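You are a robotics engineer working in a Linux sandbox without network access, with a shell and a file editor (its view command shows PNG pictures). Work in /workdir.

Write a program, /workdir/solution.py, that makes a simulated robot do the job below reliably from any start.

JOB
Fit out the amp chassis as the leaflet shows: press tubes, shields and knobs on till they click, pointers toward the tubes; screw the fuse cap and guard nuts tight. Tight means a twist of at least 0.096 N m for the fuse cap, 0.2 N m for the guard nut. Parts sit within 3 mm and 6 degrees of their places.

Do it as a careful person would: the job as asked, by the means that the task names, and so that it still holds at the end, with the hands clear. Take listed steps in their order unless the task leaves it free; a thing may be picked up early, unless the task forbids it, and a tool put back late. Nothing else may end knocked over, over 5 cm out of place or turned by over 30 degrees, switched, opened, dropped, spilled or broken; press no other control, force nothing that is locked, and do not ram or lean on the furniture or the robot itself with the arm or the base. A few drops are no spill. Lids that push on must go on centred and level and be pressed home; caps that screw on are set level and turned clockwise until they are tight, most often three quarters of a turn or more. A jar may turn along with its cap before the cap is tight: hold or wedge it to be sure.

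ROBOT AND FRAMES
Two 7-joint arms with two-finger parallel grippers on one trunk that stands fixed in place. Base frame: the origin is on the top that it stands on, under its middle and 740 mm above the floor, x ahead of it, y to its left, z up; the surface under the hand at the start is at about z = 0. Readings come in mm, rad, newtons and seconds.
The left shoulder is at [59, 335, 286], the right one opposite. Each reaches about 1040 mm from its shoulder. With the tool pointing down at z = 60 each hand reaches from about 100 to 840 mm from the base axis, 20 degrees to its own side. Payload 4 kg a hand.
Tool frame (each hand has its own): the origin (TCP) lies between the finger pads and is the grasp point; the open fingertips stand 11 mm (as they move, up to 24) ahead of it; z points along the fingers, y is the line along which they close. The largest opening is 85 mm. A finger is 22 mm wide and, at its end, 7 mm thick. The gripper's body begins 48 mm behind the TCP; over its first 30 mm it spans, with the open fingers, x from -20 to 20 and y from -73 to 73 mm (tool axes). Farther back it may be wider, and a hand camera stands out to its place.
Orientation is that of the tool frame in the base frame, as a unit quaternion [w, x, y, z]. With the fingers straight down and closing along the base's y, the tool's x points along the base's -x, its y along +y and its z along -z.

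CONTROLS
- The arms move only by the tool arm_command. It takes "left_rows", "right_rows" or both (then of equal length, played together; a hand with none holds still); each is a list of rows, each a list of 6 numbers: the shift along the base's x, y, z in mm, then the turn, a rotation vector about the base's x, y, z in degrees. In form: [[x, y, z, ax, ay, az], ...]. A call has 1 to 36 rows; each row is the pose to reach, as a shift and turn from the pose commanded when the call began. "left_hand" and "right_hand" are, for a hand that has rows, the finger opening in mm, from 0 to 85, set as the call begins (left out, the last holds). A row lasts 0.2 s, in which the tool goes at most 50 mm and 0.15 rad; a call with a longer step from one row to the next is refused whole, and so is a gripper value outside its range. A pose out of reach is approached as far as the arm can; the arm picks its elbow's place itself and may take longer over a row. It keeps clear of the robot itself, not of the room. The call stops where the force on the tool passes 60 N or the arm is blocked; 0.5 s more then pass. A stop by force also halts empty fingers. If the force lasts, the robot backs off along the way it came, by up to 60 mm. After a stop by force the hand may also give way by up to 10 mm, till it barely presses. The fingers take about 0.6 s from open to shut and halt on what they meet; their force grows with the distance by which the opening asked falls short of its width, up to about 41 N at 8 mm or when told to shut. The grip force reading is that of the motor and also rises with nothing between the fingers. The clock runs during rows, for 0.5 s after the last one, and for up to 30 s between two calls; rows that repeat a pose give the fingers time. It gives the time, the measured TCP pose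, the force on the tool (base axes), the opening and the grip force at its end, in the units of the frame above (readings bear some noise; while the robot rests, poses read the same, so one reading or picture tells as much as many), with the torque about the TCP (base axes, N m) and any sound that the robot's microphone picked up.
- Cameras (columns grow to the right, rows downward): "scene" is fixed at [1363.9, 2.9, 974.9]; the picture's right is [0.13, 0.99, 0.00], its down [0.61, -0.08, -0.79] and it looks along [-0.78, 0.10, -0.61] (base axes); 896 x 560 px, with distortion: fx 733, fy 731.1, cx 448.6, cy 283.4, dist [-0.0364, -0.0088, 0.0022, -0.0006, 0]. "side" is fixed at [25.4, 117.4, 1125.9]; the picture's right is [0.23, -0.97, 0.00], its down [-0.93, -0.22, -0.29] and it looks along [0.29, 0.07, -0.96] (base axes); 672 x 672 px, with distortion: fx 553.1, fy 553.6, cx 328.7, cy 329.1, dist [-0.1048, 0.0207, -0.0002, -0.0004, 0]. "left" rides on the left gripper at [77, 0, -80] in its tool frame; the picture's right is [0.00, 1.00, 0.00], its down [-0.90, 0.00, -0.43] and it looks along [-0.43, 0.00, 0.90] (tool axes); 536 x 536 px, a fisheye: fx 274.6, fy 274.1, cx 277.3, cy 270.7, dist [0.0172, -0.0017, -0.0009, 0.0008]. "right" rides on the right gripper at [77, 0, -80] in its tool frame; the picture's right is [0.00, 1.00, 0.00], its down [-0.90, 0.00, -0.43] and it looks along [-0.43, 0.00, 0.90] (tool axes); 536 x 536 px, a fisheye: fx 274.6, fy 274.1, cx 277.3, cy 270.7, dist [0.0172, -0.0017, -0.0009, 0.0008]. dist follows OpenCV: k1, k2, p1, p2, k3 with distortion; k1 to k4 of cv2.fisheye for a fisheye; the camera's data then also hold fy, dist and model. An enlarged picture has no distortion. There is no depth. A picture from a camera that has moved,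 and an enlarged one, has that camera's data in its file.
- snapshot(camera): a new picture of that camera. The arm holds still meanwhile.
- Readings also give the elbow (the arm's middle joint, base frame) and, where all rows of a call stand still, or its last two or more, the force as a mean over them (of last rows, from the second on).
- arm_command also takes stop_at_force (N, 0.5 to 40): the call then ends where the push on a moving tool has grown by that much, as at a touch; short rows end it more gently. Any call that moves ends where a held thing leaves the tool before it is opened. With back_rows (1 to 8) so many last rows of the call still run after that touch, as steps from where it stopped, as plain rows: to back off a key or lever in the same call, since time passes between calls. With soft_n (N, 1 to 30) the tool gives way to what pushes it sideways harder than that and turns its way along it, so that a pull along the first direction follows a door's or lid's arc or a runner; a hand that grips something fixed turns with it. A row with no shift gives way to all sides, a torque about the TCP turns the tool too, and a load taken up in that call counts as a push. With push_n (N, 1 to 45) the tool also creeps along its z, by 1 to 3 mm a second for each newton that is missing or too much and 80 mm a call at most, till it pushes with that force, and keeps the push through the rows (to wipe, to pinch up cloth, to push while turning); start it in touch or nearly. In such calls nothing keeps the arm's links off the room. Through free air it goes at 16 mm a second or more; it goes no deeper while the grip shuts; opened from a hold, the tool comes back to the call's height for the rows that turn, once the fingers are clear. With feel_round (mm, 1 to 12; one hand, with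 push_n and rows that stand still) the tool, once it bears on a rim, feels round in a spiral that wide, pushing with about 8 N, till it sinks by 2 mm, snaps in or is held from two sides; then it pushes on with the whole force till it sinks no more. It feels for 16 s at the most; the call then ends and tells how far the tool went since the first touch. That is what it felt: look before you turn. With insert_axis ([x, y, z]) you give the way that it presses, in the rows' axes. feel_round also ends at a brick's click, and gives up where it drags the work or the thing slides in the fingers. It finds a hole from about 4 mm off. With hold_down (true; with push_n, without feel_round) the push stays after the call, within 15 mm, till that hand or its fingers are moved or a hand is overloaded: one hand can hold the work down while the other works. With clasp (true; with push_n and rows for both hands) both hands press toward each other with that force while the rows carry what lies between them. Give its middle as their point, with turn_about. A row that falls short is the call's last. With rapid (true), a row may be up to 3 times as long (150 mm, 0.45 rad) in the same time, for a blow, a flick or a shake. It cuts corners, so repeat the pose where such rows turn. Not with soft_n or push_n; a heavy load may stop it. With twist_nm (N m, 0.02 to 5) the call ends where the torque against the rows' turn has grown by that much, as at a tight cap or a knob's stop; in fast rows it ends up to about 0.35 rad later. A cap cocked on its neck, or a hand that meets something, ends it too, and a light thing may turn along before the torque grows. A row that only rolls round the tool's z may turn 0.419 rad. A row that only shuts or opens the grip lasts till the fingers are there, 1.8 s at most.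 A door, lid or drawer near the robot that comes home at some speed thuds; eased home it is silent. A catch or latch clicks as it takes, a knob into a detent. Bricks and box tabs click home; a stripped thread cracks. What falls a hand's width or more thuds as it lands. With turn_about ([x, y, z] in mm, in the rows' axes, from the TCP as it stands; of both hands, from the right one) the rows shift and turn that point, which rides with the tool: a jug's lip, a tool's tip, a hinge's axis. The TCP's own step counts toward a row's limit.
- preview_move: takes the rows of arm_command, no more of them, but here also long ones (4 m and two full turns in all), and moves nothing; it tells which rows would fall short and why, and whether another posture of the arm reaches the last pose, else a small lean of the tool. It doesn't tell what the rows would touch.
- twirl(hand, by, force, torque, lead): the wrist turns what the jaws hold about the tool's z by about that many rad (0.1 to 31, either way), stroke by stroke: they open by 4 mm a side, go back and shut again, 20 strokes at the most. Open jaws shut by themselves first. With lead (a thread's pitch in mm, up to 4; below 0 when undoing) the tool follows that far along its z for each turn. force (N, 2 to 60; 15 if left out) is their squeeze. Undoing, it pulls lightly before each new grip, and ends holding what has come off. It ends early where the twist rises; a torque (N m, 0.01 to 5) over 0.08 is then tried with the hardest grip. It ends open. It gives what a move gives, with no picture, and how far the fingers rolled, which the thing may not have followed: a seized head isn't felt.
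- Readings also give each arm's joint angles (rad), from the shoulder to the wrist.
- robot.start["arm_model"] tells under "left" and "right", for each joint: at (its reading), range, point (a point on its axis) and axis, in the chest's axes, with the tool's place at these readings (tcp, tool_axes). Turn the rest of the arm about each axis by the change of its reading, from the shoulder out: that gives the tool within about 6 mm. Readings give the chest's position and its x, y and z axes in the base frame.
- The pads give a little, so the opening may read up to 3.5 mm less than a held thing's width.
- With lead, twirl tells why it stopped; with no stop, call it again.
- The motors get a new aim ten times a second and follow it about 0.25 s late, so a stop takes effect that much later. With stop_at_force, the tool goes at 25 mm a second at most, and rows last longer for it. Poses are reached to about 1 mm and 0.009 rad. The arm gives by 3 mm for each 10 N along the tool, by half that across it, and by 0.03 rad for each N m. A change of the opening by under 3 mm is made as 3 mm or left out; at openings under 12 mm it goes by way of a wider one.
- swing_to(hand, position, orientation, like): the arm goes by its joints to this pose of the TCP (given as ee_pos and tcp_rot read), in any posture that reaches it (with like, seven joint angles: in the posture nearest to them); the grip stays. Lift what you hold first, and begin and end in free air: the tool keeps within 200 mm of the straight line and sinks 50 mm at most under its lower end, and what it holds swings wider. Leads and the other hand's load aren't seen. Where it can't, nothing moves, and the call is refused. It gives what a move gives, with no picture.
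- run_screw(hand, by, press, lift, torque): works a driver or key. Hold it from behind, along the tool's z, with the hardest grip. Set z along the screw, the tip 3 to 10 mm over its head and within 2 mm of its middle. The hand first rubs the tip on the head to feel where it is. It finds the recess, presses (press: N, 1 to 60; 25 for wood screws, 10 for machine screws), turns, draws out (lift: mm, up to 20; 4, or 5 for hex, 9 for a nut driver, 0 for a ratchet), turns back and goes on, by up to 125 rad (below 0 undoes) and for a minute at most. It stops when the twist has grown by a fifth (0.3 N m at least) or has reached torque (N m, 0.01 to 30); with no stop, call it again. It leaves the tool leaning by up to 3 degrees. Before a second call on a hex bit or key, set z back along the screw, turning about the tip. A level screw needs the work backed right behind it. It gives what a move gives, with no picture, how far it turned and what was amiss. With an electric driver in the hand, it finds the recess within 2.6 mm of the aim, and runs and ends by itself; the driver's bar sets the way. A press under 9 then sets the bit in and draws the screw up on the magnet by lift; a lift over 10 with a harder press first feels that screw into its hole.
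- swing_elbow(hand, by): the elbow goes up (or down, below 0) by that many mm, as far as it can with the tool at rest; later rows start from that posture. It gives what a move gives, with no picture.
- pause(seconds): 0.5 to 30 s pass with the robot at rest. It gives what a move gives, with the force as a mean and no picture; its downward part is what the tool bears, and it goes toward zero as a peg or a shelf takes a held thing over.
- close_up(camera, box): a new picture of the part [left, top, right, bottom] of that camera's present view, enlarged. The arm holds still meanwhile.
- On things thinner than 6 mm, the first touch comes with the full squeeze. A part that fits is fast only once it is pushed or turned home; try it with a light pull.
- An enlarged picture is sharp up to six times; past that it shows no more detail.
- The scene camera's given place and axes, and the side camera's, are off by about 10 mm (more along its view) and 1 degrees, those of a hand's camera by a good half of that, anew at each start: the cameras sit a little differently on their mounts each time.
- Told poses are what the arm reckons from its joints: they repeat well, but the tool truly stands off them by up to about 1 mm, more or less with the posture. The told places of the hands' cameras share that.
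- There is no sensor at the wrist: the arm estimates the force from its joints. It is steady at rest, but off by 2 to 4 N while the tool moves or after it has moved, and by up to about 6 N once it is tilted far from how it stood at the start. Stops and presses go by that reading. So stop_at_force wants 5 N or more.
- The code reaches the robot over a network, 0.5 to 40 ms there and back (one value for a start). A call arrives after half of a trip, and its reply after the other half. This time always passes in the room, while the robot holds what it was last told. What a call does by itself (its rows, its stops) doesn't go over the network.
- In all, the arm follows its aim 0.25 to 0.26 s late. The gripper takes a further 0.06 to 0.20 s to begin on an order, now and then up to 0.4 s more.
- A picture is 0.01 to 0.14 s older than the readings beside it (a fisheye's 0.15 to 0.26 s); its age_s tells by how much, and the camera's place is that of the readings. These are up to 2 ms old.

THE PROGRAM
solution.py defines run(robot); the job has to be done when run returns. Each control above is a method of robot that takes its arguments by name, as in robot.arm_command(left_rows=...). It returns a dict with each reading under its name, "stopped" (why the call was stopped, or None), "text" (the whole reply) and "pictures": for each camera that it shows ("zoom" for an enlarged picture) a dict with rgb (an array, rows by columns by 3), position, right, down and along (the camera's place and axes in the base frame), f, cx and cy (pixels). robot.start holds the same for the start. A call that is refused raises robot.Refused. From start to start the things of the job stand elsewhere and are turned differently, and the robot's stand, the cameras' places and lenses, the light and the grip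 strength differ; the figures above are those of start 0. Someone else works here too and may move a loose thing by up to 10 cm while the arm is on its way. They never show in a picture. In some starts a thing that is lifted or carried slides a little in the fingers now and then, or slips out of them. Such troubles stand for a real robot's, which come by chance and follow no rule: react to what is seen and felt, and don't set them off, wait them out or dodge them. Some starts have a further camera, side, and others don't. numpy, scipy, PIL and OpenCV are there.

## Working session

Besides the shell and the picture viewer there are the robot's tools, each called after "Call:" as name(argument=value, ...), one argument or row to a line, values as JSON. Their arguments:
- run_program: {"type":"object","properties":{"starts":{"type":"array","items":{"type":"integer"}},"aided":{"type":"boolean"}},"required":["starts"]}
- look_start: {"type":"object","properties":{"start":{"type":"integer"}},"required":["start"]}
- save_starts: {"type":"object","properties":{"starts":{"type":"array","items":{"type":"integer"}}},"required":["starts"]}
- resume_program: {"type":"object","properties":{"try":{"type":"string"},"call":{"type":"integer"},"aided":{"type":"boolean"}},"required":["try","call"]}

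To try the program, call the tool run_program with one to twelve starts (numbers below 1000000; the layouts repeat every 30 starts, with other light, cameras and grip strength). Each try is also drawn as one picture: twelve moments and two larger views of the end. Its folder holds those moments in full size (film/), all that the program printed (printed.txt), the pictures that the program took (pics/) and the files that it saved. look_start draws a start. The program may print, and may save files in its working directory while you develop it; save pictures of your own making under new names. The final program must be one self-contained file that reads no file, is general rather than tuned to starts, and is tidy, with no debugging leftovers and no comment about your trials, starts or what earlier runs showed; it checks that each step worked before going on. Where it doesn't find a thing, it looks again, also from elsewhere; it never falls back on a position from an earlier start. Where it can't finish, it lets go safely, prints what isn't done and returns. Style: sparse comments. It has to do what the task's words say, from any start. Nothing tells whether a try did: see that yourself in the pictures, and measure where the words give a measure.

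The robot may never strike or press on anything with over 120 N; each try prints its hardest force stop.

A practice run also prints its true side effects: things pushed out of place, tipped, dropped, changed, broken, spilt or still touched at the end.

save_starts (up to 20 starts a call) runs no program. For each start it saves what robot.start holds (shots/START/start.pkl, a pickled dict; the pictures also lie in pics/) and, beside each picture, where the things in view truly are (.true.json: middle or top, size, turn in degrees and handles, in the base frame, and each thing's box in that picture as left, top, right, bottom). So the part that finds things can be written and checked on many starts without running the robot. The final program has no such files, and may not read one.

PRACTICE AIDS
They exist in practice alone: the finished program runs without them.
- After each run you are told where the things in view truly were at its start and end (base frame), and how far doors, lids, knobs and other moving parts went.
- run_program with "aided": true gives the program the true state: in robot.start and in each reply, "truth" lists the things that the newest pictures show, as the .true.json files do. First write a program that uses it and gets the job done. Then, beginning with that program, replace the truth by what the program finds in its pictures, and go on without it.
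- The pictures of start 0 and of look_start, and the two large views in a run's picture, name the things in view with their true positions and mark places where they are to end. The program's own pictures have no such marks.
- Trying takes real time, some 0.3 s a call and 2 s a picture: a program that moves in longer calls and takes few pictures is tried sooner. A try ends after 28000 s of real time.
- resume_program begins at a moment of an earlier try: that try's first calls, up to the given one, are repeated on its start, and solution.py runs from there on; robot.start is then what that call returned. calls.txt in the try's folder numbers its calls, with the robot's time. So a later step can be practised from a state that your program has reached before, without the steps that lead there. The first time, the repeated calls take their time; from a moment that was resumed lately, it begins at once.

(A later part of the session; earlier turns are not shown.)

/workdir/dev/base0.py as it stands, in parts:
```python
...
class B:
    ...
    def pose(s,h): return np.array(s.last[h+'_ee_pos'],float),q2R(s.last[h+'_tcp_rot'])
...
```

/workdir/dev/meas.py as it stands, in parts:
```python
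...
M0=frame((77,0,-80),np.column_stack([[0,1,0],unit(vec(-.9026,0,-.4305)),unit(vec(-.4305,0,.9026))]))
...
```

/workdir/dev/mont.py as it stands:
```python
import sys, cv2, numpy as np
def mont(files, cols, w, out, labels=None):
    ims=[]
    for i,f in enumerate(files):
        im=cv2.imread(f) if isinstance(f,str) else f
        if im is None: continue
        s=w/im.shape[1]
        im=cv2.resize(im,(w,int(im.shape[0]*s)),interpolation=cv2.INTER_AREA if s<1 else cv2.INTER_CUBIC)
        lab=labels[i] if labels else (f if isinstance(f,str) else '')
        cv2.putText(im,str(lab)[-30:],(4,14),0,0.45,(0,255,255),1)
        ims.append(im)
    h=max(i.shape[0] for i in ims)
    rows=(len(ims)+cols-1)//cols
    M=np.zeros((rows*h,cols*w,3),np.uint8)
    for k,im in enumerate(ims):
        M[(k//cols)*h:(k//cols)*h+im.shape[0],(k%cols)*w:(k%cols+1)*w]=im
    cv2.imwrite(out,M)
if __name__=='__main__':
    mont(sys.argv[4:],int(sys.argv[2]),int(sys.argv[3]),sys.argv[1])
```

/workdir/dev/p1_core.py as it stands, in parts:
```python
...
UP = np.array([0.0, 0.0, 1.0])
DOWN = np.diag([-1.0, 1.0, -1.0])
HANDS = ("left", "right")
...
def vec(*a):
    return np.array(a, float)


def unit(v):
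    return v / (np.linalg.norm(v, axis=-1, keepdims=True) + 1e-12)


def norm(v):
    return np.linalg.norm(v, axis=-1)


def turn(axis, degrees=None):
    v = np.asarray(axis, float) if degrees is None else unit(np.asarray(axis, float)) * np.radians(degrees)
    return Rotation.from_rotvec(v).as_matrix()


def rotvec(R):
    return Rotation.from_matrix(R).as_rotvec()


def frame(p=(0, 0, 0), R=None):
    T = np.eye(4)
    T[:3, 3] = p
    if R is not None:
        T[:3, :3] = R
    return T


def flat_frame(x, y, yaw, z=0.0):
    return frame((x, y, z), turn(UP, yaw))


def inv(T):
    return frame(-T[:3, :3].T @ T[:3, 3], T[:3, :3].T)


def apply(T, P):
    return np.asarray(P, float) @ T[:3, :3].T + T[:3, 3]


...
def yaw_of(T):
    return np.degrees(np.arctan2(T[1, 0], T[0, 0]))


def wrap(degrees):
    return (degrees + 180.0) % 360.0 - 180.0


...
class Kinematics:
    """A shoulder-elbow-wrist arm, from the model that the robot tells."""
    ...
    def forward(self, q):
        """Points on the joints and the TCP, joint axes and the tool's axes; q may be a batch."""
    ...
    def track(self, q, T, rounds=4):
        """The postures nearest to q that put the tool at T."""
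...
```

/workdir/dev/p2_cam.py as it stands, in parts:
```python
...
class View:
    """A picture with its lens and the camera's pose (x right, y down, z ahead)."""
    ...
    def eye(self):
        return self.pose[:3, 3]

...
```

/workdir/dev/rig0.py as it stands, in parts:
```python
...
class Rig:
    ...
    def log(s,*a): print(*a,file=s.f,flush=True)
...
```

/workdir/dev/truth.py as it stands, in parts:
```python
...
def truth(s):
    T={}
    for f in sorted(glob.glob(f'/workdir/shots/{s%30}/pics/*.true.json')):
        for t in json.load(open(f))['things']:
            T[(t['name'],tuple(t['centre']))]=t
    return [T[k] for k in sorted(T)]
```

View /workdir/view/m1.png

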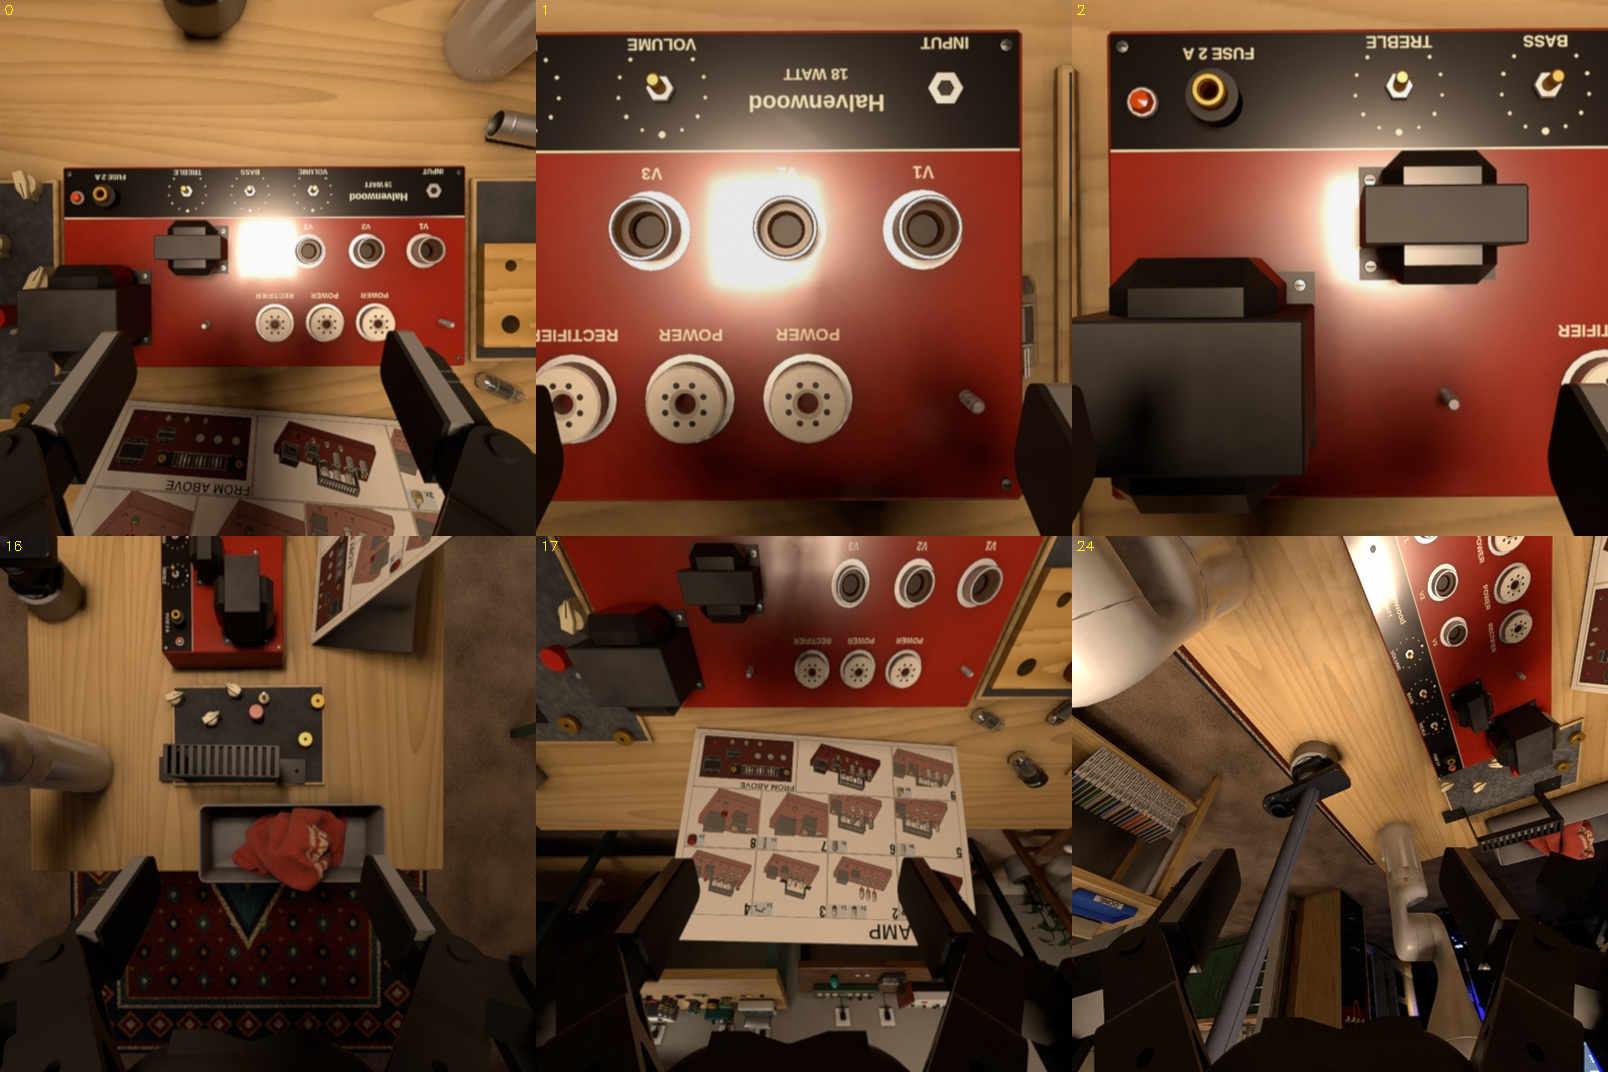

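```bash
cd /workdir; python3 - <<'EOF'
exec(open('dev/meas.py').read())
L=pickle.load(open('runs/006_start0/log.pkl','rb'))
st=pickle.load(open('shots/0/start.pkl','rb'))
V={i:View(L[i]) for i in range(36)}
V['side']=View(st['pictures']['side']); V['scene']=View(st['pictures']['scene'])
def ray(k,uv):
    v=V[k]
    if k in('side','scene'):
        p=st['pictures'][k]; K=np.array([[p['f'],0,p['cx']],[0,p['fy'],p['cy']],[0,0,1]])
        x=cv2.undistortPoints(np.array([[uv]],float),K,np.array(p['dist']))[0,0]
        return v.eye,v.pose[:3,:3]@unit(vec(*x,1))
    return v.eye,v.ray(uv)
def tri(*obs):
    A=np.zeros((3,3));b=np.zeros(3)
    for k,uv in obs:
        e,d=ray(k,uv); M=np.eye(3)-np.outer(d,d); A+=M;b+=M@e
    P=np.linalg.solve(A,b); return P.round(),[round(norm(np.cross(ray(k,uv)[1],P-ray(k,uv)[0]))) for k,uv in obs]
def hz(k,uv,z):
    e,d=ray(k,uv); return (e+d*(z-e[2])/d[2]).round()
print('leaf bot right',tri((17,(161,192)),(0,(131,402)),(16,(312,106))))
print('leaf bot left',tri((17,(419,210)),('side',(287,251))),hz(17,(419,210),5))
print('leaf top right',tri((17,(143,404)),('scene',(316,366))))
print('leaf top left',tri(('side',(304,123)),('scene',(606,362))))
print('plate',hz(16,(415,118),3),hz('scene',(326,510),3),hz('scene',(590,498),3))
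print('table',hz(16,(31,334),0),hz(16,(443,334),0),hz(22,(43,132),0),hz(22,(492,132),0))
print('bin',tri((16,(200,269)),('scene',(166,330))),tri((16,(384,269)),('scene',(145,489))),tri((16,(200,345)),('scene',(102,336))))
print('tray',[hz(16,p,8) for p in((174,151),(324,151),(324,247))])
print('pole base',hz(0,(199,40),0),hz(16,(86,60),0),tri((24,(242,255)),('side',(385,510))),tri((24,(207,268)),('side',(371,578))))
print('pole up',hz(24,(150,500),0),V[24].eye, V['side'].eye)
e,d=ray(24,(150,500)); print([(e+d*t).round() for t in (200,300,400)])
e,d=ray('scene',(355,30)); print([(e+d*t).round() for t in (1400,1450,1500)])
e,d=ray('side',(405,660)); print([(e+d*t).round() for t in (500,600,700)])
EOF
```

```text
leaf bot right (array([481., -95.,  13.]), [5, 3, 2])
leaf bot left (array([529., 335., -22.]), [1, 1]) [514. 317.   5.]
leaf top right (array([622., -84., 270.]), [3, 3])
leaf top left (array([664., 317., 265.]), [0, 0])
plate [ 682. -111.    3.] [667. -95.   3.] [700. 316.   3.]
table [ -64. -526.   -0.] [ 739. -528.    0.] [-71. 676.   0.] [732. 673.   0.]
bin (array([ 282., -392.,   68.]), [8, 8]) (array([ 609., -388.,   24.]), [13, 13]) (array([ 282., -514.,   71.]), [13, 13])
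tray [array([ 221., -175.,    8.]), array([ 506., -176.,    8.]), array([ 506., -358.,    8.])]
pole base [ 47. -13.   0.] [49.  4. -0.] (array([ 23.,  23., 132.]), [7, 7]) (array([-88.,  11.,  97.]), [4, 4])
pole up [-7093. -6089.     0.] [220.2 277.3 475.9] [  25.4  117.4 1125.9]
[array([ 70., 146., 466.]), array([ -6.,  81., 461.]), array([-81.,  15., 456.])]
[array([ 36.,  10., 532.]), array([-12.,  11., 516.]), array([-59.,  11., 500.])]
[array([-84.,  29., 646.]), array([-105.,   11.,  550.]), array([-127.,   -6.,  454.])]
```

```bash
cd /workdir; df -h . | tail -1; du -sh runs shots; cat dev/ba2.py; lscpu | grep -E 'Model name|Flags' | cut -c1-900 | tr ' ' '\n' | grep -E 'avx|amx|Xeon|EPYC|fma' | tr '\n' ' '; lscpu | grep -E 'L2|L3|Thread'; python3 - <<'EOF'
exec(open('dev/meas.py').read())
D=[]
for s in range(30):
    st=pickle.load(open(f'shots/{s}/start.pkl','rb'))
    for h in HANDS:
        q=st[h+'_tcp_rot']; T=frame(st[h+'_ee_pos'],Rotation.from_quat([*q[1:],q[0]]).as_matrix())
        X=inv(T)@View(st['pictures'][h]).pose
        D.append(np.r_[X[:3,3],np.degrees(rotvec(X[:3,:3]@M0[:3,:3].T))])
D=np.array(D); print(D.mean(0),D.std(0)); print({k:v for k,v in st['pictures']['left'].items() if k!='rgb'})
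print([ (round(pickle.load(open(f'shots/{s}/start.pkl','rb'))['pictures']['left']['f']),round(pickle.load(open(f'shots/{s}/start.pkl','rb'))['pictures']['left']['cx']),pickle.load(open(f'shots/{s}/start.pkl','rb'))['pictures']['left']['rgb'].shape[0]) for s in range(0,30,2)])
L=pickle.load(open('runs/006_start0/log.pkl','rb')); print({k:v for k,v in L[1].items() if k not in('rgb','tool','q')})
EOF
```

```text
/dev/vda        252G  1.9G   80G   3% /
271M	runs
200M	shots
exec(open('/workdir/dev/meas.py').read())
import scipy.sparse as sp
L=pickle.load(open('/workdir/runs/006_start0/log.pkl','rb'))[:13]
x=np.array([-3.48,3.85,3.9,.31,-.75,.76]); M=frame(M0[:3,3]+x[:3],turn(x[3:]/300)@M0[:3,:3])
V=[View(l,View(l).pose@inv(M0),M) for l in L]
for v in V: v.c=v.c-.5; v.g=cv2.GaussianBlur(cv2.cvtColor(v.rgb,cv2.COLOR_RGB2GRAY).astype('f4'),(0,0),.7); v.p0=v.pose.copy()
# name,x,y,z,r,sign(+1 brighter inside)
F=[]
for y in(114,62,10):
    F.append(['octflange',60,y,54,19.7,1]); F.append(['octhole',60,y,64,4.5,-1])
    for k in range(8): a=np.radians(22.5+45*k); F.append(['pin',60+9*np.cos(a),y+9*np.sin(a),64,1.4,-1])
for y in(166,105.5,45.5):
    F.append(['preflange',-15,y,54,17.5,1]); F.append(['pretop_in',-15,y,72,11.5,-1])
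for y in(50,-15.3,-80):
    F.append(['shaft',-77,y,70,2.6,1]); F.append(['dot',-57.3,y,54,1.7,1])
    for k in(-4,-3,-2,-1,1,2,3,4,5,-5): a=np.radians(27*k); F.append(['sdot',-76.6+19.3*np.cos(a),y+19.3*np.sin(a),54,1.0,1])
F+= [['stud',60,184,72,2.4,1],['stud',60,-60,72,2.4,1],['fuse_o',-72,-161,74,7,1],['fuse_i',-72,-161,74,4.8,-1],['lamp',-71,-192,55,6.8,1],['screw',-96,203,55,2.5,1],['screw',-96,-202,55,2.5,1],['screw',98,203,55,2.5,1]]
X=np.array([f[1:5] for f in F],float); X[:,:2]+=(325,70); sg=np.array([f[5] for f in F]); X0=X.copy()
a=np.arange(16)*np.pi/8; ring=np.c_[np.cos(a),np.sin(a),0*a]
D=np.zeros((len(V),6))
def setv(D):
    for v,d in zip(V,D): v.pose=frame(v.p0[:3,3]+d[:3]-np.cross(d[3:]/300,v.p0[:3,2]*300),turn(d[3:]/300)@v.p0[:3,:3])
for it,w in enumerate((5,4,3,2.5,2,2)):
    obs=[]
    for v in V:
        P=X[:,None,:3]+X[:,None,3:]*ring; uv=v.project(P); t=v.project(P+.1*np.cross(UP,ring))-uv; n=unit(np.stack([t[...,1],-t[...,0]],-1)); n*=np.sign(np.sum(n*(uv-uv.mean(1,keepdims=True)),-1))[...,None]
        s=np.arange(-w,w+.1,.25); pr=pixels(v.g,uv[...,None,:]+n[...,None,:]*s[:,None]); g=-(pr[...,4:]-pr[...,:-4])*sg[:,None,None]
        k=g.argmax(-1); ok=(g.max(-1)>8)&(k>0)&(k<g.shape[-1]-1)&v.inside(uv,6); ok&=(ok.mean(1)>.55)[:,None]
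        obs.append((ok,uv+n*s[2:-2][k][...,None],n))
    def res(p):
        Xp=p[:X.size].reshape(-1,4); Dp=p[X.size:].reshape(-1,6); setv(Dp); P=Xp[:,None,:3]+Xp[:,None,3:]*ring
        return np.concatenate([np.sum((v.project(P)-m)*n,-1)[ok] for v,(ok,m,n) in zip(V,obs)]+[Dp.ravel()*.7,(Xp-X0).ravel()*.02])
    r=least_squares(res,np.r_[X.ravel(),D.ravel()],loss='cauchy',f_scale=w/6,max_nfev=8); X=r.x[:X.size].reshape(-1,4); D=r.x[X.size:].reshape(-1,6); setv(D); print(np.median(np.abs(r.fun)))
cnt=sum((o[0].mean(1)>.5)*1 for o in obs)
for f,x,c in zip(F,X,cnt):
    if f[0] not in('pin','sdot'): print(f[0],x-(325,70,0,0),c)
for k in range(3):
    p=X[2+10*k:10+10*k]; print('pins',p.mean(0)-(325,70,0,0),norm(p[:,:2]-p[:,:2].mean(0)).mean())
p=X[[f[0]=='sdot' for f in F]]-(325,70,0,0); print(p[:10], p[:,2].mean())
print(D)
pickle.dump([v.pose for v in V],open('/workdir/dev/poses0.pkl','wb'))
[ 77.01  -0.22 -79.73  -0.02   0.01   0.01] [1.03 0.73 0.65 0.06 0.06 0.06]
{'position': array([401.5, 372.5, 404.2]), 'right': array([-0.,  1., -0.]), 'down': array([0.9 , 0.  , 0.43]), 'along': array([ 0.43, -0.  , -0.9 ]), 'f': 274.6, 'cx': 277.3, 'cy': 270.7, 'fy': 274.1, 'dist': array([ 0.02, -0.  , -0.  ,  0.  ]), 'model': 'fisheye', 'age_s': 0.219}
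[(275, 277, 536), (275, 277, 536), (275, 277, 536), (275, 277, 536), (275, 277, 536), (275, 277, 536), (275, 277, 536), (275, 277, 536), (275, 277, 536), (275, 277, 536), (275, 277, 536), (275, 277, 536), (275, 277, 536), (275, 277, 536), (275, 277, 536)]
{'position': array([322.7, 180.6, 324.5]), 'right': array([0., 1., 0.]), 'down': array([ 1.  , -0.  ,  0.01]), 'along': array([ 0.01,  0.  , -1.  ]), 'f': 597.6, 'cx': 271.3, 'cy': 269.7, 'age_s': 0.176, 'hand': 'right', 'w': 85.2, 'tag': 'ch'}bash: lscpu: command not found
bash: lscpu: command not found
```

```bash
cd /workdir; cat > dev/e11.py <<'EOF'
import pickle,os,time
class Cell:
    def __init__(s,robot):
        s.robot=robot; s.now=dict(robot.start); s.things=[]; s.arms=[Arm(s,h) for h in HANDS]; s.f=open('log.txt','w')
    def log(s,*a): print(*a,file=s.f,flush=True)
    def call(s,name,**kw):
        r=getattr(s.robot,name)(**kw); s.now.update({k:v for k,v in r.items() if k!='pictures'}); s.last=r; return r
def run(robot):
    c=Cell(robot); rng=np.random.default_rng(int(abs(robot.start['pictures']['left']['rgb'].sum()))); known=[]; shots=[]
    def note(T):
        for t in T:
            if not any(k['name']==t['name'] and norm(vec(*k['centre'])-t['centre'])<12 for k in known):
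                known.append(t)
                if t['name']!='amp chassis' and t['name']!='tube guard':
                    c.things.append(Thing('x',frame((*t['centre'][:2],0)),[post(0,t['foot_top_z'][1],20 if t['tilt']<10 else max(t['size'])/2)]))
    note(robot.start['truth'])
    ch=[t for t in known if t['name']=='amp chassis'][0]; cx,cy=ch['centre'][:2]; CH=flat_frame(cx,cy,ch['yaw']+90)
    g=[t for t in known if t['name']=='tube guard']
    c.things+=[Thing('chassis',CH),Thing('table',frame((0,0,25))),Thing('trunk',np.eye(4)),
               Thing('leaflet',frame((cx+115,cy,0),turn((0,1,0),25)),[box(0,200,-300,300,-100,330)]),Thing('bin',frame((cx,cy,0)),[box(-200,350,-750,-330,0,140)])]
    os.makedirs('im',exist_ok=True)
    def shoot(arm,tag,half):
        t0=time.time(); v=arm.picture(half); n=len(shots); cv2.imwrite(f'im/{n}.png',v.rgb[...,::-1])
        shots.append(dict(tag=tag,hand=arm.name,tool=v.tool,f=v.f,c=v.c,q=arm.q,w=arm.width,truth=c.last['truth'],t=c.now['t'],told=arm.told)); note(c.last['truth'])
        pickle.dump(shots,open('shots.pkl','wb'))
    def view(arm,tag,P,d,half,yaws=None,lean=(-12,28),roll=15,jit=25):
        things=arm.obstacles(); best=[]
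        for k in range(60):
            yaw=rng.uniform(-180,180) if yaws is None or k>30 else yaws+rng.uniform(-15,15)
            T=arm.eye_pose(P+np.r_[rng.uniform(-jit,jit,2),0],d+k*1.5,yaw,rng.uniform(*lean),rng.uniform(-roll,roll))
            B,r=arm.balls(85)
            if clearance(apply(T,B)[None],r,things)[0]<22: continue
            q,cost=arm.posture([T],things)
            if q is not None: best.append((cost,q))
            if len(best)>=3: break
        if not best: return c.log('no view',tag,P)
        try: arm.travel(min(best,key=lambda b:b[0])[1])
        except Trouble as e: return c.log('trouble',tag,e)
        arm.grip(rng.choice([85,85,60,45,32]) if rng.random()<.3 else None,1); shoot(arm,tag,half)
    def park(arm):
        q,_=arm.posture([frame((300,560*arm.side,380),turn(UP,90*arm.side)@DOWN)],arm.obstacles()); arm.travel(q)
    for arm in c.arms: shoot(arm,'start',200)
    for arm,other in (c.arms,c.arms[::-1]):
        park(other); s=arm.side; c.log(arm.name,c.now['t'])
        for (X,Y),yaw,lean in (((0,90),90,0),((-40,0),135,22),((20,90),180,0),((-60,-90),-135,-12),((0,60),-90,20),((-30,0),-45,0),((20,100),0,10),((-20,50),45,-12)):
            view(arm,'chassis',apply(CH,(X,Y,60)),rng.uniform(230,290),150,yaw*s,(lean-4,lean+4),15,15)
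        for (x,y),yaw in (((0,0),0),((150,150),0),((150,330),30),((0,480),60),((-160,470),120),((-170,250),150),((0,330),90)):
            view(arm,'survey',vec(max(cx+x,120),cy+s*y,10),rng.uniform(380,440),200,yaw*s,(0,22),10,20)
        done=[]
        while True:
            todo=[t for t in known if t['name']!='amp chassis' and (t['centre'][1]-cy)*s>0 and not any(t is d for d in done)]
            if not todo: break
            t=min(todo,key=lambda t:norm(vec(*t['centre'])-arm.pose[:3,3])); done.append(t)
            y0=wrap(yaw_of(arm.pose)-180); sg=-np.sign(wrap(y0-0))
            for k in range(3): view(arm,t['name'],vec(*t['centre']),rng.uniform(170,270),int(rng.choice([130,150,170])),y0+sg*k*75)
    c.log('end',c.now['t'],len(shots))
EOF
cat dev/p1_core.py dev/p2_cam.py dev/p3_world.py dev/p4_arm.py dev/e11.py > solution.py; cat > dev/fake.py <<'EOF'
# kinematic stand-in robot for dry runs
import pickle,json,sys,time
class Fake:
    class Refused(Exception): pass
    def __init__(s,n):
        from truth import truth
        s.start=pickle.load(open(f'/workdir/shots/{n}/start.pkl','rb')); s.start['truth']=truth(n); s.now={k:v for k,v in s.start.items() if k!='pictures'}
        s.kin={h:Kinematics(s.start['arm_model'][h],vec(*s.start['chest position'])) for h in HANDS}; s.n=0
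    def setq(s,h,q):
        P,_,R=s.kin[h].forward(q); *x,w=Rotation.from_matrix(R).as_quat()
        s.now.update({h+'_joint angles':q,h+'_ee_pos':P[7],h+'_tcp_rot':[w,*x]})
    def T(s,h):
        w,*x=s.now[h+'_tcp_rot']; return frame(s.now[h+'_ee_pos'],Rotation.from_quat([*x,w]).as_matrix())
    def reply(s,dt): s.now['t']+=dt; s.n+=1; return dict(s.now,stopped=None,text='')
    def swing_to(s,hand,position,orientation,like):
        d=np.abs(np.array(like)-s.now[hand+'_joint angles']).max(); s.setq(hand,np.array(like)); return s.reply(d/.35+.7)
    def arm_command(s,**k):
        for h in HANDS:
            if h+'_hand' in k: s.now[h+'_width']=k[h+'_hand']
            if h+'_rows' in k:
                T=s.T(h); q=np.array(s.now[h+'_joint angles']); n=len(k[h+'_rows'])
                for r in k[h+'_rows']: q=s.kin[h].track(q,frame(T[:3,3]+r[:3],turn(np.radians(r[3:]))@T[:3,:3]))[0]
                s.setq(h,q)
        return s.reply(.5+.2*n)
    def close_up(s,camera,box):
        C=s.T(camera)@MOUNT
        return dict(s.reply(0),pictures={'zoom':dict(rgb=np.zeros((536,536,3),'u1'),position=C[:3,3],right=C[:3,0],down=C[:3,1],along=C[:3,2],f=440,cx=268,cy=268)})
EOF
mkdir -p /tmp/dry; cd /tmp/dry; python3 - <<'EOF'
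import sys,time; sys.path.insert(0,'/workdir/dev')
exec(open('/workdir/solution.py').read()); exec(open('/workdir/dev/fake.py').read())
for n in (0,9,27):
    t=time.time(); run(Fake(n)); print(open('log.txt').read(),time.time()-t)
EOF
```

```text
left 7.1259727220160585
right 210.16747441312302
no view guard nut [ 494. -211.   15.]
end 404.38073399093724 76
 3.8914670944213867
left 14.918341277765581
right 200.67218697142957
end 389.64385480597474 77
 3.7784950733184814
left 3.9611406103340965
right 242.18269503333806
no view guard nut [ 395. -441.   15.]
end 427.0183042345782 76
 3.898942470550537
```

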